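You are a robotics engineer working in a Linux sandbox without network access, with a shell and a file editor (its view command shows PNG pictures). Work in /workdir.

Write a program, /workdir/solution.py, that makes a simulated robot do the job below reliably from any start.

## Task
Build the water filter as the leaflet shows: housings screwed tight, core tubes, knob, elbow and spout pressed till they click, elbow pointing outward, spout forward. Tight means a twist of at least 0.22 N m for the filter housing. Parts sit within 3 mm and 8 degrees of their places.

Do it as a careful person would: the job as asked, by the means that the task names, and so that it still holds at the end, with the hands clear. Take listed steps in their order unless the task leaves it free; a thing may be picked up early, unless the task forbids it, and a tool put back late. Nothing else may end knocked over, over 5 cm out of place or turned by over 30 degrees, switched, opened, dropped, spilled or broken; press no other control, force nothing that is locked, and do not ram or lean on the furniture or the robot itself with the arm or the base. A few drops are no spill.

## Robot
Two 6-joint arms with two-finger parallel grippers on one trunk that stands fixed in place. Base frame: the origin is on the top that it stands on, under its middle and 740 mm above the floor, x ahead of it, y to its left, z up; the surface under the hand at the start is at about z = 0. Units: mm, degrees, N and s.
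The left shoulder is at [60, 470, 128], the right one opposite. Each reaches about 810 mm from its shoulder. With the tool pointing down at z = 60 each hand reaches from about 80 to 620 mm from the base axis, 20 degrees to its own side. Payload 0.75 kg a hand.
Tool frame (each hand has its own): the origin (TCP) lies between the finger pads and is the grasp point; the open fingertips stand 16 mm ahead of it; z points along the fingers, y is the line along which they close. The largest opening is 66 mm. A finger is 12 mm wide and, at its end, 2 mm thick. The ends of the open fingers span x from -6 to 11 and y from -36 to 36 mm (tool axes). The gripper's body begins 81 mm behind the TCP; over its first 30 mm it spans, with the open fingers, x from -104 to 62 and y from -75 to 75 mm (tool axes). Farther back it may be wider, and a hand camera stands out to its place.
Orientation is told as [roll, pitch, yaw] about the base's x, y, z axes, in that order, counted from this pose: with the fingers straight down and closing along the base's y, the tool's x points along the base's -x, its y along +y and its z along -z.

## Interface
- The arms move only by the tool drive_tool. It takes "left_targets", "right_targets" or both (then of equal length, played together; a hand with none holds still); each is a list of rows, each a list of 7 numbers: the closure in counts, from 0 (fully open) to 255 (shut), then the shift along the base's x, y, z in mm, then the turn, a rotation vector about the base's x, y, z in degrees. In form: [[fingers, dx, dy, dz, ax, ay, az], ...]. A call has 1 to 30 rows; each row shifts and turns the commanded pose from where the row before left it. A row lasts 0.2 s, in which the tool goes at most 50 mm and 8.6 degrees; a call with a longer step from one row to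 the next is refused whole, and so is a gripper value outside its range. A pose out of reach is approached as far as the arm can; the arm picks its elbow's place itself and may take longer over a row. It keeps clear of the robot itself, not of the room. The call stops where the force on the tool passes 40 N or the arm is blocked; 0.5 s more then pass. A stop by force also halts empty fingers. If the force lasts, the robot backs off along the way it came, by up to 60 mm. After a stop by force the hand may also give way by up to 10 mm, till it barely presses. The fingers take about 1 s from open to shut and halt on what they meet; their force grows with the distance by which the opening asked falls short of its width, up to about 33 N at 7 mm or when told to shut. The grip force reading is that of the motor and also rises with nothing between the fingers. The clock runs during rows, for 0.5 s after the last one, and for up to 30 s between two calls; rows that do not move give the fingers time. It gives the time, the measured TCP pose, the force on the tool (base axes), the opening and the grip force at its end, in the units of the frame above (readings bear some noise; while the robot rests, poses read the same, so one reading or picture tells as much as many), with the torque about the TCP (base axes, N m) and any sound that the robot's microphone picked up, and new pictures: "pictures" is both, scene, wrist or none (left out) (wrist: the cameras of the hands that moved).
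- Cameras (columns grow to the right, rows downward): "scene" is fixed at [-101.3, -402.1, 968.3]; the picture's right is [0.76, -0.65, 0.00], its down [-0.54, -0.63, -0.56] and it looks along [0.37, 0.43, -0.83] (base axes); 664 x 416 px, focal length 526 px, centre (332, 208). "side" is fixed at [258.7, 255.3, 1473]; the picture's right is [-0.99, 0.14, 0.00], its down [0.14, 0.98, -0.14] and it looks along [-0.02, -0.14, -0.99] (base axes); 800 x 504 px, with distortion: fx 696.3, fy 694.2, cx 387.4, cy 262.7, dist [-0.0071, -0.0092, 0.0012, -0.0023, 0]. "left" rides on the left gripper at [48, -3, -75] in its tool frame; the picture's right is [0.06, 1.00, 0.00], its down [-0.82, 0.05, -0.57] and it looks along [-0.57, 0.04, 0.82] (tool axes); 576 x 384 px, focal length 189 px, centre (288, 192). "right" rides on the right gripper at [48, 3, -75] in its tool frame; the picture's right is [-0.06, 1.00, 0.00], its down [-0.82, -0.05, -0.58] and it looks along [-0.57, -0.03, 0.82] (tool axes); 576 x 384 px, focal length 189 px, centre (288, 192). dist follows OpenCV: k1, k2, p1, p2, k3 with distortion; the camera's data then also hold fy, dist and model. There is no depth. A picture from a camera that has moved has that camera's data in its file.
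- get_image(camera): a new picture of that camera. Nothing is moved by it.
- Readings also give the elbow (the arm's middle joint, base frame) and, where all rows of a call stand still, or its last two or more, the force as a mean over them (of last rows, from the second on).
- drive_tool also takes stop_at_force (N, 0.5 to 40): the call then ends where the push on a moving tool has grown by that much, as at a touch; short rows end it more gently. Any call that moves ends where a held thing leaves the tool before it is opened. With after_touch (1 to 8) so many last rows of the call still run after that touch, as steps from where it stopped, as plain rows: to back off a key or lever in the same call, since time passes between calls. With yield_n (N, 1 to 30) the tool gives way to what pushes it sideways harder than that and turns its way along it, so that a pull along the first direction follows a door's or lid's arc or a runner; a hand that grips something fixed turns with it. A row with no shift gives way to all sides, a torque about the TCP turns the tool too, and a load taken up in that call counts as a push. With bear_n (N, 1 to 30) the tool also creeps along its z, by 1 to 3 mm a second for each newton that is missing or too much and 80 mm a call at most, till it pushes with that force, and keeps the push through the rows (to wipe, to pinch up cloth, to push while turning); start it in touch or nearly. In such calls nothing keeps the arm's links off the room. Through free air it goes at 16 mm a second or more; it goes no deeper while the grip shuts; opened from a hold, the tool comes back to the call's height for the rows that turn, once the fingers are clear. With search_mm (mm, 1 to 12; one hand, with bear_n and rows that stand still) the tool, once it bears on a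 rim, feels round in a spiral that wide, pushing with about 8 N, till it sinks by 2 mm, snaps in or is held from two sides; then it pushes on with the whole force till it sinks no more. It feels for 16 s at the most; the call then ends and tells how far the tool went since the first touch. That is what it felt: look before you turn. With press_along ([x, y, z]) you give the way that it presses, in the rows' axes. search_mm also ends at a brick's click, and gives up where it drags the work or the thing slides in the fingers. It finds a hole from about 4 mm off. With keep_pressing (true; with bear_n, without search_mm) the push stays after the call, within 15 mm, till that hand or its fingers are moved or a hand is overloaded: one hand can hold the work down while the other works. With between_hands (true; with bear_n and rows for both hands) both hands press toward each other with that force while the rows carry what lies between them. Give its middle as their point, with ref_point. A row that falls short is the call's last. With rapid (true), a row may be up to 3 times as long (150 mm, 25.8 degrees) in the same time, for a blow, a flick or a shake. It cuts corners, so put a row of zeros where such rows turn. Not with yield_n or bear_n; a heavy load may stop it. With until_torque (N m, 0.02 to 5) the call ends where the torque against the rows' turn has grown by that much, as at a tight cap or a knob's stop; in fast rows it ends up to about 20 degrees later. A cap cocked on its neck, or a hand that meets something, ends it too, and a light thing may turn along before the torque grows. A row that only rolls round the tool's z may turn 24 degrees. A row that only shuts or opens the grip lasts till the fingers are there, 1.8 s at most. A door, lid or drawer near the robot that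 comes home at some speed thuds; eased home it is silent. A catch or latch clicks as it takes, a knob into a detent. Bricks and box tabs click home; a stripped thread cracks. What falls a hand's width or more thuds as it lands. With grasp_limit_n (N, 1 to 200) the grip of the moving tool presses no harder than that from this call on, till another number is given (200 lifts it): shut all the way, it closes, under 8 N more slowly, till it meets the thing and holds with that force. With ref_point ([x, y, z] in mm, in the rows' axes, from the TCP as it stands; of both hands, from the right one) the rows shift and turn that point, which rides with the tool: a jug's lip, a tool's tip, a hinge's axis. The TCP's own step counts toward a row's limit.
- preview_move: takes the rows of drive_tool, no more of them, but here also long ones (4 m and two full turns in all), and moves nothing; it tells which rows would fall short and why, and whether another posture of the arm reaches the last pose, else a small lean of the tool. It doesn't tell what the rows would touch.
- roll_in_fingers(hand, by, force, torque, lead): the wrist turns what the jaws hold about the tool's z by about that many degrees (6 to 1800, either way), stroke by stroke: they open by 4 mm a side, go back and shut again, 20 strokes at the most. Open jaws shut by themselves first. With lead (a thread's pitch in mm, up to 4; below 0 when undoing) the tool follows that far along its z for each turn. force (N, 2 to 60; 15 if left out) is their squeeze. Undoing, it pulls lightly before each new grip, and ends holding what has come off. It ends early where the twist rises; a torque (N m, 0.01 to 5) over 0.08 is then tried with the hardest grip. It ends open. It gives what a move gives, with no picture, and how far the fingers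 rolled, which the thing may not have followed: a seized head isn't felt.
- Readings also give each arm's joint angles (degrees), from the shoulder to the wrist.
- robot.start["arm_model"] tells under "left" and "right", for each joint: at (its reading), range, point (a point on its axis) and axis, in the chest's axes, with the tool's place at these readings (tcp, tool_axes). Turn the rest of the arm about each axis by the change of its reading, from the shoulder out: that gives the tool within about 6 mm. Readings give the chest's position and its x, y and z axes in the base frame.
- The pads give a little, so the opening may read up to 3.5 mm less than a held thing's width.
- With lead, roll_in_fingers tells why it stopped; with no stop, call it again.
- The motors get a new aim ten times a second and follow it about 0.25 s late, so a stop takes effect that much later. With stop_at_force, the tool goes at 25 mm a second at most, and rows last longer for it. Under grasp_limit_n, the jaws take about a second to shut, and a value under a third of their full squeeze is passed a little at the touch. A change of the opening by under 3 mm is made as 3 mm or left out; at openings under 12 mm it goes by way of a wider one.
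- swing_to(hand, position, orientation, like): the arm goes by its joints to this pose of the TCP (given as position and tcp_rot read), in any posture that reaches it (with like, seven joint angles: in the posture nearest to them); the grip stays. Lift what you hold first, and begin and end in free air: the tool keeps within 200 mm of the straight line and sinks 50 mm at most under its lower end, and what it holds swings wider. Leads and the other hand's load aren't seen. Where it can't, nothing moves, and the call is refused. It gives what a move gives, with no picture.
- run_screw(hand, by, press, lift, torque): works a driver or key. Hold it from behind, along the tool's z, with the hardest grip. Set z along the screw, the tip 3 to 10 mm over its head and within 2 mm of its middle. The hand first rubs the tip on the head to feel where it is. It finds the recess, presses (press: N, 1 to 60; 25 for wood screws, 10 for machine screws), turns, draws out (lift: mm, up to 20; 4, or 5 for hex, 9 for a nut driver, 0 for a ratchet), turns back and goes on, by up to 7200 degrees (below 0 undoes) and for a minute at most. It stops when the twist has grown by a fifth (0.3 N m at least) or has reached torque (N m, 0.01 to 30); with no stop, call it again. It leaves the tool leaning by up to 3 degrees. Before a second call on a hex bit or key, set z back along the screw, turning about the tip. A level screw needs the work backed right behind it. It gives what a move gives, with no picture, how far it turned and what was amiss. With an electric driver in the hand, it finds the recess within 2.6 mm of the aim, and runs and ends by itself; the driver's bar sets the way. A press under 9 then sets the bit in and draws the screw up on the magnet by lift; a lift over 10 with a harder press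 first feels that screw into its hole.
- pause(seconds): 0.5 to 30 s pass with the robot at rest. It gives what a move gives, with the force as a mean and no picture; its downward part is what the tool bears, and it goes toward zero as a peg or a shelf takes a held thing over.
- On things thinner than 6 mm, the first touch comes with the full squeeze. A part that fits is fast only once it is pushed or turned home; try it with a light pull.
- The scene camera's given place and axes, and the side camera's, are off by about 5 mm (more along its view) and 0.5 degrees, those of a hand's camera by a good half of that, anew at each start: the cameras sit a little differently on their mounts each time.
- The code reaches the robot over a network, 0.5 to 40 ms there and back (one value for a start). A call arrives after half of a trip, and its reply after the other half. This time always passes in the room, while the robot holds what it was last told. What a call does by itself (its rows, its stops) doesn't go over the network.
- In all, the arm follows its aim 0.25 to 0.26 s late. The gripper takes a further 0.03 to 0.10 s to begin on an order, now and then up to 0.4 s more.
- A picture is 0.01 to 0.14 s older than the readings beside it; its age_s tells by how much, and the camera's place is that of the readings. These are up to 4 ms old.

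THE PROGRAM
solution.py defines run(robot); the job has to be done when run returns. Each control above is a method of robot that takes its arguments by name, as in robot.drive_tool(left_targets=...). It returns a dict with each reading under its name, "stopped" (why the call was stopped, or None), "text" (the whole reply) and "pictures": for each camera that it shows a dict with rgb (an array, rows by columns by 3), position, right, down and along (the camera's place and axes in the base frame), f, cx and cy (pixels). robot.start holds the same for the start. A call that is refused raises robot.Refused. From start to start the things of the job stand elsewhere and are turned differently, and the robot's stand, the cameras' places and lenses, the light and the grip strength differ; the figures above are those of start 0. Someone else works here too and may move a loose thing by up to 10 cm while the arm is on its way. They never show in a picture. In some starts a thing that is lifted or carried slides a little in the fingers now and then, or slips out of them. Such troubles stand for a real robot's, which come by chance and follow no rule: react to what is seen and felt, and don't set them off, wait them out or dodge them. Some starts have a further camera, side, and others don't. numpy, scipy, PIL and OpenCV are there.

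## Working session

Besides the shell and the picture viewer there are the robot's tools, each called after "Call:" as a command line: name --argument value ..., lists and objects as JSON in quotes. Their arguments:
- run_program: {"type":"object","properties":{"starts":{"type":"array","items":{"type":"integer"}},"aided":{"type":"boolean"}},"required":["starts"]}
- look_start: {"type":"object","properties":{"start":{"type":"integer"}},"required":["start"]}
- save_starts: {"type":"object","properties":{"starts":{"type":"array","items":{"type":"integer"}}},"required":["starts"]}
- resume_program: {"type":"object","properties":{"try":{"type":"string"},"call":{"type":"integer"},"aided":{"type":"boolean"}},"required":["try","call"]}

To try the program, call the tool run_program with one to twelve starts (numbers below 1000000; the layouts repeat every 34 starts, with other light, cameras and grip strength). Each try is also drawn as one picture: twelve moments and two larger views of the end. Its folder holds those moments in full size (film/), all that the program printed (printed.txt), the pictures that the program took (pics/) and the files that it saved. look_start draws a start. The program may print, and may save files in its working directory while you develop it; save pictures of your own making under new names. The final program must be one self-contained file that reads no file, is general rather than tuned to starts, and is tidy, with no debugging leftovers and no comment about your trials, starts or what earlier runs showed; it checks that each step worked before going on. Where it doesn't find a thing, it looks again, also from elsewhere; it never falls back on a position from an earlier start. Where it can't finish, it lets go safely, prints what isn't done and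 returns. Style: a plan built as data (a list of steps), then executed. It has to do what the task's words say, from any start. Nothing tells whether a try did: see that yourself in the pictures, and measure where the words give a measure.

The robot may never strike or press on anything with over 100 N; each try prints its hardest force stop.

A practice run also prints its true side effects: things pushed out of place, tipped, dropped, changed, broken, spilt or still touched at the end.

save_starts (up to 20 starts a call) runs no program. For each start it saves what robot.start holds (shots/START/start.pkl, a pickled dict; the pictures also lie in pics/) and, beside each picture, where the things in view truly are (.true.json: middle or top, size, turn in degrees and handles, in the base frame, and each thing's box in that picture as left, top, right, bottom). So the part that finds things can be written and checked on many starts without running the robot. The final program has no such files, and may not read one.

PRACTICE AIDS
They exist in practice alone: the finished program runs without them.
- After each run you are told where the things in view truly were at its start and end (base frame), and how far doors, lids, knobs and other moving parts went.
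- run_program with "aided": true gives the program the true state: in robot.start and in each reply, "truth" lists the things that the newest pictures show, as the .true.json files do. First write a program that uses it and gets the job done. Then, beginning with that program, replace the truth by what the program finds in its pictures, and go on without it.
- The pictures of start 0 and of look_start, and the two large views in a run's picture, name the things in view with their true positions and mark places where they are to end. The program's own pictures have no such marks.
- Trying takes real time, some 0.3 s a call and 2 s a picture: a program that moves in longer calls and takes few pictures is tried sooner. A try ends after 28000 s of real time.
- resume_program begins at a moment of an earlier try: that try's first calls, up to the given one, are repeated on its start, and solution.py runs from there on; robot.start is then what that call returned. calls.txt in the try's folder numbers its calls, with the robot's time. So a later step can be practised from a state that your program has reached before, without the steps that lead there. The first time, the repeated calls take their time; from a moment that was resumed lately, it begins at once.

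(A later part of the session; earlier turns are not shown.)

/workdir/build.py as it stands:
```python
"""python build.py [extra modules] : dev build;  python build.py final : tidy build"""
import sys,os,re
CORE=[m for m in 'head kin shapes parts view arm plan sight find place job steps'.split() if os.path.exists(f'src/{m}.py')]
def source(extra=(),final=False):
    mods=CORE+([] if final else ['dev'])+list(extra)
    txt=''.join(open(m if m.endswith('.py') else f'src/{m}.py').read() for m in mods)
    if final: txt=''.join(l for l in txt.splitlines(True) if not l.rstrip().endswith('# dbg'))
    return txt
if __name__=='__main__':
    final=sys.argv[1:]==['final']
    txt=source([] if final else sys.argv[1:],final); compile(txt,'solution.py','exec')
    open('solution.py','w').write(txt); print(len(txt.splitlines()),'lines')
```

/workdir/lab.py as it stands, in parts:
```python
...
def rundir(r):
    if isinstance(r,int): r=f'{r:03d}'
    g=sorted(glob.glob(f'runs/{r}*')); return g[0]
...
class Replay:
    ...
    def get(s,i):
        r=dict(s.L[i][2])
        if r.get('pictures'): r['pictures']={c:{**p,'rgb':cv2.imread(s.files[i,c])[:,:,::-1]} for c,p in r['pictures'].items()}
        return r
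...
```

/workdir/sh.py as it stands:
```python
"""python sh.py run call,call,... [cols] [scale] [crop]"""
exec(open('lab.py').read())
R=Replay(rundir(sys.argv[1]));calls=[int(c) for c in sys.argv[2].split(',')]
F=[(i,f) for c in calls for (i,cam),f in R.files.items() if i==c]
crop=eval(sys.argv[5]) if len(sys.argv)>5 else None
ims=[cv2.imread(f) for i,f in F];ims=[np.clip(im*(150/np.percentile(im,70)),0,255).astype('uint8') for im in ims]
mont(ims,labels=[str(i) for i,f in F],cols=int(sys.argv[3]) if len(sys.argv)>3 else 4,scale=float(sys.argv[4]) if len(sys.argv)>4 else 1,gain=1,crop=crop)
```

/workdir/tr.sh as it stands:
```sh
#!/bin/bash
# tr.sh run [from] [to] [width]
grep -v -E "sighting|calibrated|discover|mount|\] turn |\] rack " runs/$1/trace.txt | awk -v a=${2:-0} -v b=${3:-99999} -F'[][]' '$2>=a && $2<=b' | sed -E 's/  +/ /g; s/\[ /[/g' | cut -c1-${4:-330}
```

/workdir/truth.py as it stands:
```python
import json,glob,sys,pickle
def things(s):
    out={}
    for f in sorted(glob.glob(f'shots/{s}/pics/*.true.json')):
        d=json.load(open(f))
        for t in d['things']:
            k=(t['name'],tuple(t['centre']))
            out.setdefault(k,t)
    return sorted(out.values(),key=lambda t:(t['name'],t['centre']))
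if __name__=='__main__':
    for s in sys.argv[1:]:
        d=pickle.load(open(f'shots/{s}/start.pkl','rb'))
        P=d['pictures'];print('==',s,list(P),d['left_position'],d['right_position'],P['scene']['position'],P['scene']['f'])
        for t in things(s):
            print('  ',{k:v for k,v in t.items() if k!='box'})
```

```bash
cd /workdir && ./tr.sh 015_start2 28 330 200 | grep -v -E "settle|resync|sink|pressed|gripped|\] held|enter" | grep -v -E "\] base [0-9]+ [0-9]+ \[-?0\.[0-9]* -?0\." | head -120
```

```text
[28] STEP sediment seal ring
[29] choose sediment seal ring left 2.08 3.70 0 6 [281.35 331.09 16.32] None
[31] confirm ring 0.54 [0.93 -0.31 -0.02 0.04 0.03 -0. ] [0.54 0.54]
[32] confirm ring 0.00 [0. 0. 0. 0. 0. 0.] [0. 0.]
[43] FITTED sediment seal ring 0.78 [1.19 0.66 -1.81 0.21 -0.77 0.02] [0.78 0.77 0.73 0. ]
[43] STEP carbon seal ring
[44] choose carbon seal ring left 2.11 3.70 0 6 [470.61 330.26 16.66] None
[45] confirm ring 0.59 [1.19 -1.05 -0.71 0.07 0.06 -0.01] [0.59 0.59]
[46] confirm ring 0.00 [0. 0. 0. 0. 0. 0.] [0. 0.]
[57] FITTED carbon seal ring 0.31 [1.65 -1.18 5.86 0.79 -0.19 -0.05] [0.25 0.31 0.2 0.26]
[58] FITTED carbon seal ring 0.55 [0.05 0.43 8.66 -0.47 1.03 0.06] [0. 0.5 0.55 0.52]
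[69] tamped carbon seal ring [0.53 0.17 28.94 -0.45 0.17 -0.17]
[71] FITTED carbon seal ring 0.84 [0.12 1.39 -1.27 0.43 -1.74 -0.07] [0.84 0.82 0.84 0.12]
[71] STEP mineral seal ring
[72] choose mineral seal ring left 3.56 3.70 0 6 [375.59 330.43 16.23] None
[73] confirm ring 0.58 [1.57 -0.59 -0.14 0.04 0.04 -0.01] [0.58 0.58]
[74] confirm ring 0.59 [-0.02 0.33 -0.37 0.04 0.05 -0.03] [0.59 0.59]
[77] TROUBLE mineral seal ring the ring sits badly in the fingers
[85] stood [1.31 -0.31 -1.51 -0.03 -0. 0.02]
[88] confirm ring 0.81 [0.06 0.03 -0.32 -0.08 0. 0.03] [0.81 0.81]
[88] choose mineral seal ring left 2.90 3.70 0 6 [436.34 449.72 0. ] None
[89] confirm ring 0.74 [0.28 0.04 -0.32 0.01 0.02 0. ] [0.74 0.74]
[90] confirm ring 0.00 [0. 0. 0. 0. 0. 0.] [0. 0.]
[103] FITTED mineral seal ring 0.35 [-0.49 1.76 7.38 -0.19 0.44 0.01] [0. 0.35 0.29 0.25]
[105] base 568 614 [1.3 -0.16 0.15 -0.07 -0.41 0.25]
[105] FITTED mineral seal ring 0.65 [-1.96 2.3 -3.43 -0.82 -0.51 -0.04] [0.65 0.54 0.44 0.32]
[105] STEP sediment core tube
[106] choose sediment core tube left 0.00 66 0 4 [375.55 243.44 8.11] None
[108] confirm tube 0.78 [-0.05 -0.22 0.11 0.03 -0.1 0.14] [0.78 0.78]
[109] confirm tube 0.79 [0.11 -0.23 0.05 0.07 -0.12 0.19] [0.79 0.79]
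[121] TOLD heard: snap
[124] FITTED sediment core tube 0.55 [0.2 0.43 2.56 0.49 -0.91 -0.02] [0.54 0.55 0.45 0.5 ]
[124] STEP carbon core tube
[125] choose carbon core tube left 0.00 66 0 3 [321.17 245.11 7.57] None
[126] confirm tube 0.76 [0.13 -1.55 0.56 -0.14 0.07 -0.29] [0.76 0.75]
[127] confirm tube 0.78 [-0.26 -0.08 0.58 -0.12 0.04 -0.25] [0.78 0.78]
[137] TOLD heard: snap
[140] FITTED carbon core tube 0.64 [0.22 0.18 2.35 0.27 -0.6 -0.01] [0.58 0.64 0.45 0.54]
[140] STEP mineral core tube
[141] choose mineral core tube left 0.66 66 20 3 [266.8 244.28 8.08] None
[142] confirm tube 0.65 [-0.15 -1.28 0.61 -0.06 0.02 -0.09] [0.65 0.64]
[143] confirm tube 0.71 [-0.06 0.24 -0.33 -0.05 0.06 -0.14] [0.71 0.69]
[146] base 340 406 [-1.13 0.32 0.48 0.37 0.28 0.15]
[161] TOLD heard: snap
[164] FITTED mineral core tube 0.53 [-0.16 -0.52 -0.64 -0.28 -0.14 0. ] [0.53 0.49 0.42 0.43]
[164] STEP sediment cartridge
[165] choose sediment cartridge left 1.09 55 20 18 [109.18 -164.23 0.58] None
[166] confirm white cartridge 0.68 [-1.8 1.78 0.87 -1.31 0.04 5.27] [0.68 0.67]
[167] confirm white cartridge 0.69 [-0.17 -0.01 0.76 -1.39 -0.11 -0.38] [0.69 0.69]
[186] FITTED sediment cartridge 0.63 [-0.13 0.51 1.35 0.87 -1.3 -0.01] [0.63 0.63 0.29 0.28 0.35 0.23 0.22]
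[186] STEP carbon cartridge
[187] choose carbon cartridge right 0.23 55 10 1 [439.11 -364.24 0.24] None
[189] confirm black cartridge 0.82 [0.12 -0.01 1.63 0.58 -0.59 2.99] [0.82 0.82]
[190] confirm black cartridge 0.79 [0.02 -0.01 1.1 0.55 -0.6 2.61] [0.79 0.79]
[205] FITTED carbon cartridge 0.75 [-1.25 -0.62 1.19 0.22 1.31 0.16] [0.72 0.75 0.75 0.42 0.36 0.34 0.31]
[205] STEP mineral cartridge
[206] choose mineral cartridge right 0.00 55 0 2 [487.05 -275.14 0.57] None
[207] confirm green cartridge 0.79 [-0.02 -0.19 1.67 0.26 -0.56 0.38] [0.79 0.79]
[208] confirm green cartridge 0.77 [0.04 0.01 1.92 0.26 -0.47 0.44] [0.77 0.77]
[223] FITTED mineral cartridge 0.52 [0.17 -1.54 0.79 0.02 0.42 0.02] [0.49 0.5 0.52 0.18 0.16 0.21 0.14]
[223] STEP sediment top disc
[224] choose sediment top disc left 0.12 11 0 19 [186.28 -14.18 0.62] None
[226] confirm disc 0.75 [-0.34 -0.03 0.18 -0.09 -0.07 0.02] [0.75 0.75]
[227] confirm disc 0.71 [0. -0.06 0.37 -0.13 -0.01 0. ] [0.71 0.71]
[239] FITTED sediment top disc 0.75 [1.03 -0.31 -0.89 0.56 -0.55 -0. ] [0.75 0.75 0.75 0.71 0.09]
[239] STEP carbon top disc
[240] choose carbon top disc left 0.37 11 0 1 [417. 68.96 0.46] None
[241] confirm disc 0.74 [-0.04 -0.15 0.53 0.08 -0.09 -0.01] [0.74 0.74]
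[242] confirm disc 0.71 [-0.09 0.1 0.56 0.09 -0.08 -0.01] [0.71 0.71]
[257] FITTED carbon top disc 0.69 [0.34 -0.08 0.26 -0.08 -0.39 -0.01] [0.68 0.69 0.69 0.68 0.13]
[257] STEP mineral top disc
[258] choose mineral top disc left 1.26 11 20 18 [588.66 256.51 1.54] None
[259] confirm disc 0.80 [0.71 -0.75 -1.33 -0.11 -0.03 0.06] [0.8 0.79]
[260] confirm disc 0.79 [0.1 -0.32 -1.14 -0.13 -0.04 0.08] [0.79 0.79]
[274] FITTED mineral top disc 0.74 [0.53 0.68 -0.2 0.33 -0.59 -0.01] [0.74 0.74 0.66 0.09 0.05]
[274] STEP sediment housing
[277] choose sediment housing right 7.66 92 45 0 [216.89 -390.63 29.16] [0. 0. 1. 450. 120. 0.]
[278] confirm housing 0.61 [-1.52 -3.5 0.18 0.09 0.08 0.1 ] [0.61 0.55]
[279] confirm housing 0.58 [-0.05 -0.02 0.21 0.13 0.11 -0.03] [0.58 0.58]
[286] stood [-48.1 -79.04 -42.35 -5.98 3.59 -0.06]
[289] confirm housing 0.15 [-7.91 -0.96 -0.15 0. -0.13 0.03] [0.15 0.13]
[290] TOLD stopped in row 3 (right hand): the force on the tool passed its limit at 40 N (the readings are from after the stop); the commanded pose is now the measured one
[290] TROUBLE sediment housing stopped in row 3 (right hand): the force on the tool passed its limit at 40 N (the readings are from after the stop); the commanded pose is now the measured one
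[293] choose sediment housing right 8.42 72 -60 12 [460.61 -204.67 28.53] [0. 0. 1. 165. -120. 0.]
[294] TOLD stopped in row 4 (right hand): the force on the tool passed its limit at 40 N (the readings are from after the stop); the commanded pose is now the measured one
[294] TROUBLE sediment housing stopped in row 4 (right hand): the force on the tool passed its limit at 40 N (the readings are from after the stop); the commanded pose is now the measured one
[297] choose sediment housing left 8.64 72 -45 12 [460.61 -204.67 28.53] [0. 0. 1. 135. 105. 0.]
[299] confirm housing 0.65 [0.11 -2.11 0.67 0.15 0.04 0.62] [0.65 0.56]
[300] confirm housing 0.56 [0.47 0.19 0.62 0.23 0.06 0.77] [0.56 0.42]
[305] route 3.70 19
[310] stood [0.13 -23.16 -4.36 -7.21 0.68 -2.38]
[313] confirm housing 0.18 [-1.79 -9.22 0.34 -0.1 -0.01 0. ] [0.18 0.12]
[315] choose sediment housing left 0.00 110 0 19 [138.63 58.56 -0.02] None
[316] confirm housing 0.57 [-0.24 0.58 0.45 0.38 0.16 0.25] [0.57 0.57]
[317] confirm housing 0.55 [-0.15 -0.09 0.84 0.33 0.1 0.45] [0.55 0.54]
[320] base 36 207 [-1.91 2.7 -0.01 0.01 -0.02 -1.46]
[320] base 170 183 [-18.88 -27.85 1.14 -0.09 -0.09 -3.63]
```

```bash
cd /workdir && ./tr.sh 015_start2 274 313 220; ./tr.sh 015_start0 312 335 200
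```

```text
[274] base 195 221 [-0.06 -0.03 0.18 0.11 0.07 -0.05]
[274] FITTED mineral top disc 0.74 [0.53 0.68 -0.2 0.33 -0.59 -0.01] [0.74 0.74 0.66 0.09 0.05]
[274] STEP sediment housing
[275] resync left [-0. -0.2 0.91] [0. 0.04 -0.14 -0.12 -0.07 0.01] [0.02 -0.25 -0.18 -0.05 -0.18 -0.03]
[277] choose sediment housing right 7.66 92 45 0 [216.89 -390.63 29.16] [0. 0. 1. 450. 120. 0.]
[278] confirm housing 0.61 [-1.52 -3.5 0.18 0.09 0.08 0.1 ] [0.61 0.55]
[279] confirm housing 0.58 [-0.05 -0.02 0.21 0.13 0.11 -0.03] [0.58 0.58]
[279] settle 0 [0.43 1.09 0.01 0.17 0.11 -0.14]
[280] gripped 54.80 27.00 [-0.52 2.21 0.23 0.55 -0.04 0.02]
[281] held housing 54.80 0.56 [0.71 1.76 1.17 -0.01 0.04 0.01] 0.44 [-3.76 -0.33 11.42 0.02 4.64 -0.01]
[285] held housing 55.80 SLID 0.03 [-0.41 0.28 0.06 -0.03 -0.02 0.05] 0.18 [-3.03 -0.63 0.16 0.73 -27.61 -0.29]
[286] stood [-48.1 -79.04 -42.35 -5.98 3.59 -0.06]
[289] confirm housing 0.15 [-7.91 -0.96 -0.15 0. -0.13 0.03] [0.15 0.13]
[290] TOLD stopped in row 3 (right hand): the force on the tool passed its limit at 40 N (the readings are from after the stop); the commanded pose is now the measured one
[290] TROUBLE sediment housing stopped in row 3 (right hand): the force on the tool passed its limit at 40 N (the readings are from after the stop); the commanded pose is now the measured one
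[293] resync right [-0.9 -0.92 0.4 ] [0.02 0.11 -0.64 0.09 0.81 -1.16] [-0.2 0.06 -1.01 0.07 0.35 -0.41]
[293] choose sediment housing right 8.42 72 -60 12 [460.61 -204.67 28.53] [0. 0. 1. 165. -120. 0.]
[294] TOLD stopped in row 4 (right hand): the force on the tool passed its limit at 40 N (the readings are from after the stop); the commanded pose is now the measured one
[294] TROUBLE sediment housing stopped in row 4 (right hand): the force on the tool passed its limit at 40 N (the readings are from after the stop); the commanded pose is now the measured one
[297] resync right [-1.02 -3.3 4.68] [0.02 0.11 -0.64 0.09 0.81 -1.16] [-0.2 0.06 -1.01 0.07 0.35 -0.41]
[297] choose sediment housing left 8.64 72 -45 12 [460.61 -204.67 28.53] [0. 0. 1. 135. 105. 0.]
[299] confirm housing 0.65 [0.11 -2.11 0.67 0.15 0.04 0.62] [0.65 0.56]
[300] confirm housing 0.56 [0.47 0.19 0.62 0.23 0.06 0.77] [0.56 0.42]
[300] settle 0 [-1.21 -0.14 -1.39 0.28 0.37 0.81]
[301] settle 1 [0.07 -0.94 1.64 -0.04 -0.37 0.45]
[302] settle 2 [-0.23 0.25 -1.95 0.28 -0.44 0.58]
[303] settle 3 [0.75 -0.76 0.99 0.11 -0.63 0.72]
[304] gripped 54.90 26.50 [0.66 -0.76 1.07 0.08 -0.49 0.68]
[305] held housing 54.90 0.45 [-0.31 0.11 0.11 0.01 0.08 0.01] 0.45 [-0.28 0.1 0.17 0.03 0.18 0.02]
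[305] route 3.70 19
[307] held housing 54.90 SLID 0.14 [0.63 0.36 -0.22 0.03 -0.01 0.04] 0.50 [1.69 0.07 1.91 0.03 -20.86 0.02]
[309] sink [0.05 -23.51 2.16 -7.41 0.73 -2.38] [-6.9, 10.1, 28.1]
[310] sink [0.13 -23.16 0.64 -7.21 0.68 -2.38] [-6.3, 15.6, 25.4]
[310] stood [0.13 -23.16 -4.36 -7.21 0.68 -2.38]
[313] confirm housing 0.18 [-1.79 -9.22 0.34 -0.1 -0.01 0. ] [0.18 0.12]
[312] gripped 54.80 32.60 [0.66 0.05 0.76 -0.49 -0.21 -0.39]
[313] held housing 54.80 0.57 [-0.28 -0.12 0. 0.18 -0.19 0.48] 0.57 [-0.28 -0.11 0. 0.43 -0.2 0.37]
[315] TOLD the right forearm leant on something, up to 4 N
[315] TROUBLE sediment housing a pose was out of reach
[316] TOLD the right forearm leant on something, up to 5 N
[317] TOLD the right forearm leant on something, up to 4 N
[318] resync right [-0.09 0.17 2.7 ] [0.04 0.03 -0.18 0.05 0.12 0.12] [0.11 0.17 -0.14 0.16 0.06 0.21]
[319] held housing 54.80 0.53 [-0.05 0.02 -0.04 0.08 0.06 0.21] 0.52 [-0.15 -0.02 1.81 0.27 0.76 0.23]
[319] base 205 217 [-0.64 0.78 0.77 -0.11 0.03 -0.1 ]
[320] settle 0 [-0.18 -0.02 3.1 0.1 -0.03 0.17]
[321] settle 1 [0.22 0.63 1.21 0.17 -0.11 0.07]
[322] settle 0 [1. 1.01 0.33 0.26 -0.21 0.05]
[323] settle 1 [0.81 0.29 0.23 -0.18 -0.21 0.25]
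[324] settle 2 [0.79 0.47 0.33 -0.13 -0.2 0.24]
[325] settle 3 [-0.14 -0.06 -0.61 -0.32 0.16 0.26]
[326] sink [-0.2 0.44 7.61 0.56 -0.01 -0.42] [1.1, 0.0, 4.1]
[327] sink [-0.92 -0.23 3.57 0.26 0.14 -0.45] [-1.9, -11.8, 0.7]
[328] sink [-0.65 -0.03 2.07 0.13 0.01 -0.4 ] [-1.7, -7.1, 2.1]
[329] sink [-0.63 -0.01 2.07 0.08 -0. -0.38] [-3.0, -10.1, 2.5]
[330] sink [-0.47 0.03 2.08 0.1 -0.1 -0.48] [-3.3, -6.9, 5.1]
[331] rubbed 2.50 [0.74 0.33 42.47 0.26 -0.78 -0.76]
[332] sink [1.26 0.36 2.1 0.33 -1.07 -0.75] [5.2, 18.4, 1.1]
[333] sink [0.31 0.17 1.99 0.16 -0.39 -0.27] [-1.7, -3.6, 0.1]
[335] rubbed 4.50 [-2.71 0.87 43.12 0.38 0.28 0.02]
```

```bash
cd /workdir && python sh.py 015_start2 279,282,283,289,303,305,313,316 4 0.65
```

```text
(no output)
```

View /workdir/v/a.png

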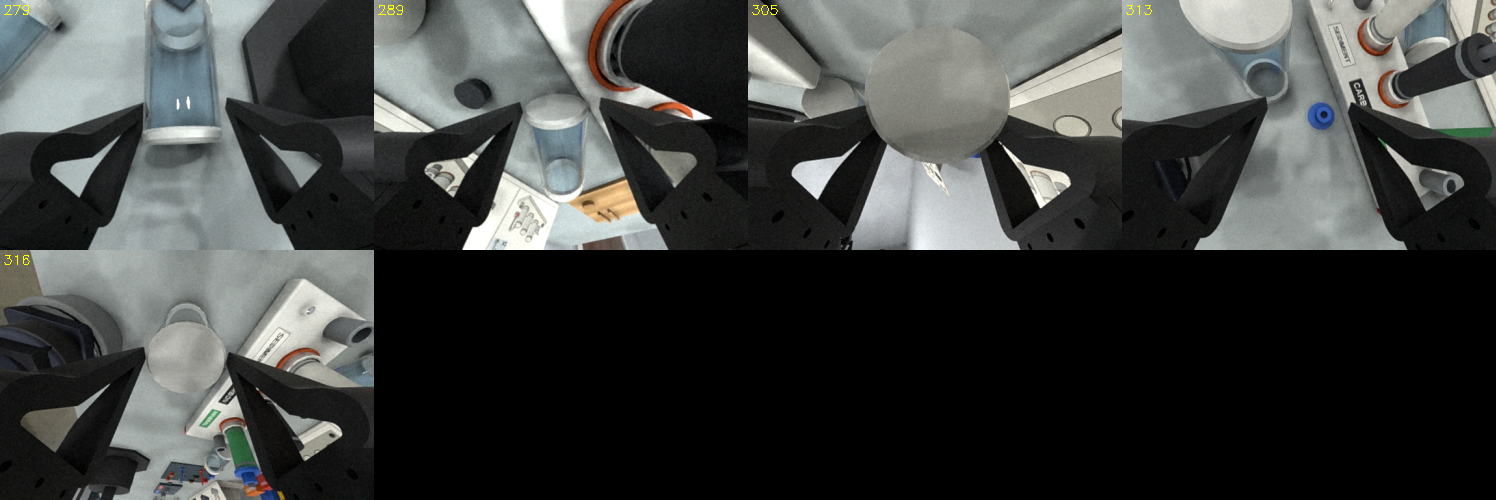

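```bash
cd /workdir && python sh.py 015_start2 281,285,307 3 0.85; python - <<'E'
exec(open('lab.py').read())
R=Replay(rundir('015_start2'))
for i in range(281,296):
    n,k,r,t=R.L[i]; print(i,n,len(k.get('right_targets',[])),np.round(r.get('right_position')),np.round(r.get('right_joint angles')),np.round(r.get('right_contact_force')),r.get('right_width'))
for i in range(305,311):
    n,k,r,t=R.L[i]; print(i,n,len(k.get('left_targets',[])),np.round(r.get('left_position')),np.round(r.get('left_joint angles')),np.round(r.get('left_contact_force')),r.get('left_width'))
R=Replay(rundir('015_start0'))
for i in range(313,320):
    n,k,r,t=R.L[i]; print(i,n,len(k.get('right_targets',[])),np.round(r.get('right_position')),np.round(r.get('right_joint angles')),np.round(r.get('right_contact_force')),r.get('right_width'),[l for l in r['text'].split('\n') if 'reach' in l])
E
```

```text
281 drive_tool 6 [ 145. -330.   61.] [ 90.  -1.   0. 140. -26.  80. -24.] [  0.   0. -12.] 54.8
282 drive_tool 30 [ 221. -485.  166.] [-13. -40.   0. 136.   6.  81.  73.] [  4.   1. -10.] 55.8
283 drive_tool 30 [ 209. -603.  344.] [-68. -52.   0. 117.  26.  79. 122.] [ -5.   6. -11.] 55.8
284 drive_tool 30 [ 528. -113.  334.] [34. 23.  0. 48.  9. 67. 18.] [-21. -14. -15.] 55.8
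285 drive_tool 15 [452. 112. 108.] [54. 50.  0. 45.  8. 43. -5.] [ -7. -11.   2.] 55.8
286 drive_tool 7 [408.  47.  51.] [55. 61.  0. 24.  4. 86. -2.] [-13. -21.  -2.] 55.0
287 drive_tool 1 [409.  47.  50.] [55. 61.  0. 24.  4. 85. -2.] [ 7.  8. -2.] 55.0
288 drive_tool 2 [408.  45.  41.] [55. 61.  0. 26.  4. 84. -2.] [20. 28. -0.] 66.0
289 drive_tool 9 [392.  16.  48.] [54. 61.  0. 23.  4. 96. -0.] [20. 29. -6.] 65.8
290 drive_tool 25 [392.  14.  60.] [54. 58.  0. 27.  4. 95.  0.] [-10. -15.  -0.] 66.0
291 drive_tool 1 [394.  16.  72.] [54. 59.  0. 24.  4. 96. -0.] [-14. -18.  -6.] 66.0
292 drive_tool 6 [383.  -3.  71.] [ 54.  63.   0.  16.   4. 107.   1.] [ 7. 11. -0.] 66.0
293 swing_to 0 [382.  -4.  72.] [ 54.  61.   0.  20.   4. 106.   2.] [20. 27.  7.] 66.0
294 drive_tool 30 [378. -13.  82.] [ 54.  60.   0.  20.   4. 108.   3.] [-12. -18.  -2.] 66.0
295 drive_tool 1 [377. -14.  76.] [ 54.  60.   0.  21.   4. 108.   2.] [-6. -8. -7.] 66.0
305 drive_tool 6 [ 446. -128.   55.] [ 52.  59.   0.  37.  26.  47. -36.] [-1.  1. -9.] 54.9
306 drive_tool 30 [133. 106.  95.] [ 85.  36.   0.  74. -13. 114. -20.] [-1. 17.  0.] 54.9
307 drive_tool 1 [133. 106.  94.] [ 85.  36.   0.  74. -13. 114. -20.] [-2. 16.  1.] 54.9
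308 drive_tool 5 [135.  89.  73.] [ 87.  49.   0.  61. -20. 126. -24.] [-8. 24. 23.] 54.6
309 drive_tool 2 [135.  89.  72.] [ 87.  50.   0.  61. -20. 126. -22.] [-7. 10. 28.] 54.8
310 drive_tool 2 [135.  89.  70.] [ 87.  50.   0.  61. -20. 126. -22.] [-6. 16. 25.] 54.8
313 drive_tool 6 [ 504. -306.   67.] [  9.  19.   0. 102.  38.  49. -79.] [ 1.  2. -9.] 54.8 []
314 drive_tool 30 [202.   3. 292.] [ 91.  41.   0.  31. -57. 117. -94.] [  1. -26. -11.] 54.8 []
315 drive_tool 11 [169.  55. 139.] [ 95.  54.   0.  38. -55. 108. -76.] [  1. -10.   2.] 54.8 ["right hand out of reach, approached as far as the arm can: row 9 (row 9: the arm would meet the robot's body; short by 8.0 mm and 0.0 degrees)"]
316 drive_tool 1 [170.  55. 138.] [ 95.  54.   0.  38. -55. 108. -76.] [  2. -10.   3.] 54.8 []
317 drive_tool 6 [167.  56. 154.] [ 95.  56.   0.  32. -56. 111. -81.] [  4. -29.  -3.] 54.6 []
318 swing_to 0 [167.  56. 156.] [ 95.  56.   0.  31. -56. 111. -82.] [-0. -3. -3.] 54.8 []
319 drive_tool 13 [324.  91. 230.] [  79.   37.    0.   51.  -54.   70. -104.] [ 5. 27.  4.] 54.8 []
```

View /workdir/v/a.png

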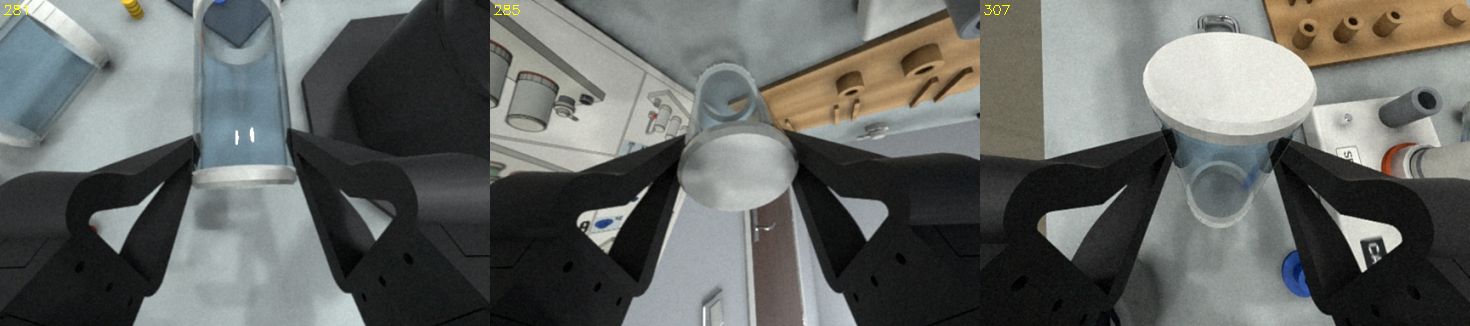

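```bash
cd /workdir && python - <<'E'
exec(open('lab.py').read())
import glob
for d in sorted(glob.glob('runs/01[35]_*')):
    L=pickle.load(open(d+'/log.pkl','rb'))
    for i,(n,k,r,t) in enumerate(L):
        if 'left the tool' in r.get('text',''):
            h='left' if 'left_targets' in k else 'right'
            print(d,i,h,r['stopped'][:20],[np.round(L[m][2][h+'_position']) for m in (i-2,i-1,i)],[L[m][2][h+'_width'] for m in (i-1,i)],[L[m][2]['t'] for m in (i-2,i-1,i)])
            print('   ',np.round(np.array(k[h+'_targets'])[:7,1:]).astype(int).tolist())
E
grep -h -c "STEP" runs/015_*/trace.txt; grep -h "TOLD" runs/015_*/trace.txt | sed -E 's/\[[0-9]+\] //; s/[0-9]+/N/g' | sort | uniq -c | sort -rn | cut -c1-200
```

```text
runs/013_start0 225 left stopped in row 6 (le [array([138., 162., 111.]), array([138., 163., 111.]), array([138., 162., 143.])] [55.0, 0.0] [491.5, 493.1, 495.5]
    [[2, -3, 8, -1, 0, 0], [0, 0, 9, 0, 0, 0], [0, 0, 9, 0, 0, 0], [0, 0, 9, 0, 0, 0], [0, 0, 9, 0, 0, 0], [0, 0, 0, 0, 0, 0]]
runs/015_start0 302 right stopped in row 6 (ri [array([ 396., -315.,   34.]), array([ 396., -316.,   66.]), array([ 350., -323.,  176.])] [55.0, 0.0] [556.5, 558.2, 561.4]
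    [[-4, -1, -5, 0, 1, 0], [-9, -1, 25, 0, 0, 0], [-11, -1, 25, 0, 0, 0], [-12, -2, 24, 0, 0, 0], [-13, -2, 23, 0, 0, 0], [-14, -3, 22, 0, 0, 0], [-15, -3, 20, 0, 0, 0]]
runs/015_start13 282 right stopped in row 6 (ri [array([ 388., -224.,  114.]), array([ 386., -225.,  147.]), array([ 388., -225.,  266.])] [54.7, 0.0] [520.6, 522.3, 525.2]
    [[-1, -1, -2, 0, 0, 0], [3, 2, 28, 0, 0, 0], [1, 1, 28, 0, 0, 0], [-1, -1, 28, 0, 0, 0], [-4, -2, 28, 0, 0, 0], [-5, -4, 28, 0, 0, 0], [5, 4, -14, -1, 2, 0]]
runs/015_start2 543 right stopped in row 6 (ri [array([455.,  46.,  36.]), array([457.,  43.,  58.]), array([445.,  30., 164.])] [54.4, 0.0] [1120.6, 1122.4, 1125.7]
    [[3, -2, -12, -1, 0, -1], [-3, -2, 24, 0, 0, 0], [-3, -3, 24, 0, 0, 0], [-4, -4, 24, 0, 0, 0], [-8, -2, 23, 0, 0, 0], [-5, -6, 23, 0, 0, 0], [-33, -10, -20, -7, 4, 1]]
15
14
15
15
6
14
15
15
     23 TOLD heard: snap
      3 TOLD the right forearm leant on something, up to N N
      3 TOLD stopped in row N (right hand): the held thing left the tool; the commanded pose is now the measured one
      3 TOLD stopped in row N (right hand): the force on the tool passed its limit at N N (the readings are from after the stop); the commanded pose is now the measured one
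```

```bash
cd /workdir && grep -n -E "leant|out of reach|force on the tool|keeps the" runs/015_*/trace.txt | cut -c1-170 | head -40; for s in 6 13; do ./tr.sh 015_start$s 380 470 200 | grep -E "choose|held|base |rubbed|enter|TROUBLE|sink" | head -42 | tail -32; done
```

```text
runs/015_start0/trace.txt:371:[315] TOLD the right forearm leant on something, up to 4 N
runs/015_start0/trace.txt:372:[315] TROUBLE sediment housing a pose was out of reach
runs/015_start0/trace.txt:373:[316] TOLD the right forearm leant on something, up to 5 N
runs/015_start0/trace.txt:374:[317] TOLD the right forearm leant on something, up to 4 N
runs/015_start0/trace.txt:459:[424] TROUBLE carbon housing a pose was out of reach
runs/015_start2/trace.txt:341:[290] TOLD stopped in row 3 (right hand): the force on the tool passed its limit at 40 N (the readings are from after the stop); the command
runs/015_start2/trace.txt:342:[290] TROUBLE sediment housing stopped in row 3 (right hand): the force on the tool passed its limit at 40 N (the readings are from after th
runs/015_start2/trace.txt:345:[294] TOLD stopped in row 4 (right hand): the force on the tool passed its limit at 40 N (the readings are from after the stop); the command
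runs/015_start2/trace.txt:346:[294] TROUBLE sediment housing stopped in row 4 (right hand): the force on the tool passed its limit at 40 N (the readings are from after th
runs/015_start2/trace.txt:548:[557] TOLD stopped in row 12 (right hand): the force on the tool passed its limit at 40 N (the readings are from after the stop); the comman
runs/015_start2/trace.txt:549:[557] TROUBLE mineral housing stopped in row 12 (right hand): the force on the tool passed its limit at 40 N (the readings are from after th
runs/015_start30/trace.txt:435:[483] TROUBLE carbon housing something keeps the fingers from the housing
runs/015_start9/trace.txt:435:[407] TROUBLE carbon housing a pose was out of reach
[413] sink [0.29 0.42 5.78 -0.03 -0.04 0.11] [1.8, 1.4, 3.2]
[414] sink [-0.79 0.24 3.39 -0.23 0.2 0.11] [-1.3, -3.5, 6.2]
[415] sink [-0.53 0.96 3.39 0.25 0.02 -0.01] [5.8, 13.4, 11.1]
[416] sink [-0.43 1.12 3.39 0.33 -0.04 -0.01] [-2.3, -2.7, 10.0]
[417] rubbed 2.50 [0.19 1.5 43.57 0.22 -0.2 -0.01]
[418] sink [0.19 1.4 3.17 0.22 -0.2 -0.01] [-0.1, -0.5, 5.3]
[419] sink [0.82 3.19 3.2 1.26 -0.63 -0.04] [7.3, 17.6, 11.4]
[421] rubbed 4.50 [0. 0.98 43.36 0.89 -0.63 -0.24]
[422] sink [0. 1.08 2.86 0.89 -0.63 -0.24] [1.6, 6.2, 12.5]
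[423] sink [0.11 1.24 2.97 0.97 -0.68 -0.24] [-2.9, -6.7, 4.0]
[423] enter housing [0.11 1.24 43.37 0.97 -0.68 -0.24]
[423] TROUBLE carbon housing the housing did not go into its place
[427] held housing 54.20 0.49 [-0.61 -0.03 3.02 0. -0.49 -0. ] 0.43 [-1.7 -0.27 5.47 -0.09 -3.83 0. ]
[427] base 326 347 [-0.25 -0.63 0.02 0.21 -0.02 -0.09]
[431] sink [0.04 0.71 6.81 0.22 0.23 -0.25] [0.9, 3.4, 5.8]
[432] sink [0.13 0.81 6.01 0.11 0.24 -0.25] [1.6, 2.4, 4.9]
[433] sink [0.43 0.61 5.21 0.12 0.24 -0.25] [-0.7, 0.7, 3.5]
[434] sink [0.43 0.91 4.11 0.12 0.24 -0.25] [-1.5, -0.8, 4.3]
[435] sink [-0.05 1.83 2.82 0.22 0.33 -0.26] [1.7, 3.9, 5.2]
[436] sink [-1.03 1.92 2.23 0.42 0.32 -0.27] [6.0, 17.0, 10.5]
[437] sink [-0.79 2.6 2.14 0.81 0.2 -0.28] [5.1, 17.0, 10.9]
[438] rubbed 2.50 [-0.28 2.85 42.63 1. -0.11 -0.28]
[439] sink [-0.26 3.25 2.14 1.2 -0.12 -0.29] [8.4, 19.1, 7.5]
[440] sink [-0.26 3.25 2.14 1.2 -0.12 -0.29] [-2.5, -4.3, 1.1]
[442] rubbed 4.50 [0.27 1.91 42.19 0.68 -0.39 -0.18]
[443] sink [0.59 2. 1.6 0.88 -0.5 -0.18] [8.1, 20.1, 9.9]
[444] sink [0.59 2. 1.7 0.88 -0.5 -0.18] [-3.4, -7.3, 0.8]
[444] enter housing [0.59 2. 42.1 0.88 -0.5 -0.18]
[447] base 371 388 [-0.1 0.57 -0.26 0.12 -0.09 -0.02]
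[449] base 267 270 [-0.59 0.15 0.08 0.25 -0.04 0.02]
[456] TROUBLE carbon housing the rows must be a list of 1 to 30 entries
[462] base 304 319 [0.26 -0.07 -0.1 0.38 0.1 -0.15]
[413] sink [-0.21 0.67 4.71 -0.27 -0.04 0.26] [-3.7, -10.3, -0.3]
[414] sink [-0.38 -1.43 4.15 -0.68 0. 0.33] [-9.7, -23.2, -0.8]
[415] sink [-0.41 -0.72 4.12 -0.27 -0.04 0.06] [4.7, 9.1, 13.9]
[416] rubbed 2.50 [-0.31 -0.43 44.51 -0.07 -0.12 -0.74]
[417] sink [-0.31 -0.33 4.01 -0.07 -0.12 -0.74] [-8.2, -20.9, -1.2]
[418] sink [-0.28 -0.51 4.02 -0.16 -0.08 -0.74] [-7.5, -18.2, 2.3]
[420] rubbed 4.50 [1.15 1.5 44.1 -0.11 -0.21 -0.66]
[421] sink [1.23 1.58 3.8 -0.01 -0.24 -0.46] [6.4, 14.5, 11.2]
[422] sink [1.29 1.77 3.79 0.08 -0.28 -0.65] [5.8, 14.2, 12.2]
[422] enter housing [1.29 1.77 44.19 0.08 -0.28 -0.65]
[422] TROUBLE carbon housing the housing did not go into its place
[426] held housing 54.40 0.35 [0.73 0.21 0.35 -0.21 -0.5 0.06] 0.33 [0.73 0.11 0.36 -0.33 -0.55 0.03]
[426] base 140 150 [1.32 2.41 -0.5 -0.17 -0.33 -0.15]
[434] sink [0.45 -0.05 9.83 0.42 -0.47 -0.42] [-4.1, -11.7, 1.3]
[435] sink [0.45 0.16 9.83 0.42 -0.47 -0.62] [-5.0, -14.4, 1.9]
[436] rubbed 2.50 [-0.78 -0.62 47.16 0.05 -0.02 -1.73]
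[437] sink [-0.76 -0.57 6.85 0.04 -0.01 -0.93] [-6.4, -18.9, 5.0]
[438] sink [-0.9 -0.73 6.85 -0.03 0.07 -0.53] [-6.4, -20.3, 3.0]
[440] rubbed 4.50 [0.66 0.73 46.74 -0.04 -0.07 -0.35]
[441] sink [0.63 0.56 6.35 -0.18 -0.06 -0.37] [-7.3, -17.0, 0.6]
[442] sink [0.33 0.32 6.36 -0.31 0.1 -0.57] [-4.8, -13.6, 3.4]
[442] enter housing [0.33 0.32 46.76 -0.31 0.1 -0.57]
[442] TROUBLE carbon housing the housing did not go into its place
[446] held housing 54.40 0.38 [-0.67 -0.01 3.47 -0.52 1.42 0.14] 0.34 [-0.21 0.15 1.95 0.08 4.5 -0.01]
[446] base 126 131 [1.37 1.51 0.27 0.14 -0.17 -0.3 ]
[452] sink [-0.52 -0.19 4.12 -0.07 0.22 0.22] [-0.7, -0.5, 3.1]
[453] sink [-1.82 0.41 2.31 -0.07 0.22 0.52] [7.1, 16.3, 10.6]
[454] sink [-1.75 1.05 2.3 0.25 0.17 -0.19] [6.6, 13.7, 12.2]
[455] sink [-1.75 1.05 2.3 0.25 0.17 -0.19] [0.0, -1.3, 10.2]
[456] rubbed 2.50 [-1.63 0.55 42.72 -0.06 0.13 0.4 ]
[457] sink [-1.73 0.52 2.32 -0.07 0.22 0.02] [-9.0, -20.7, -1.1]
[458] sink [-1.71 0.85 2.21 0.15 0.15 -0.19] [6.8, 14.1, 12.2]
```

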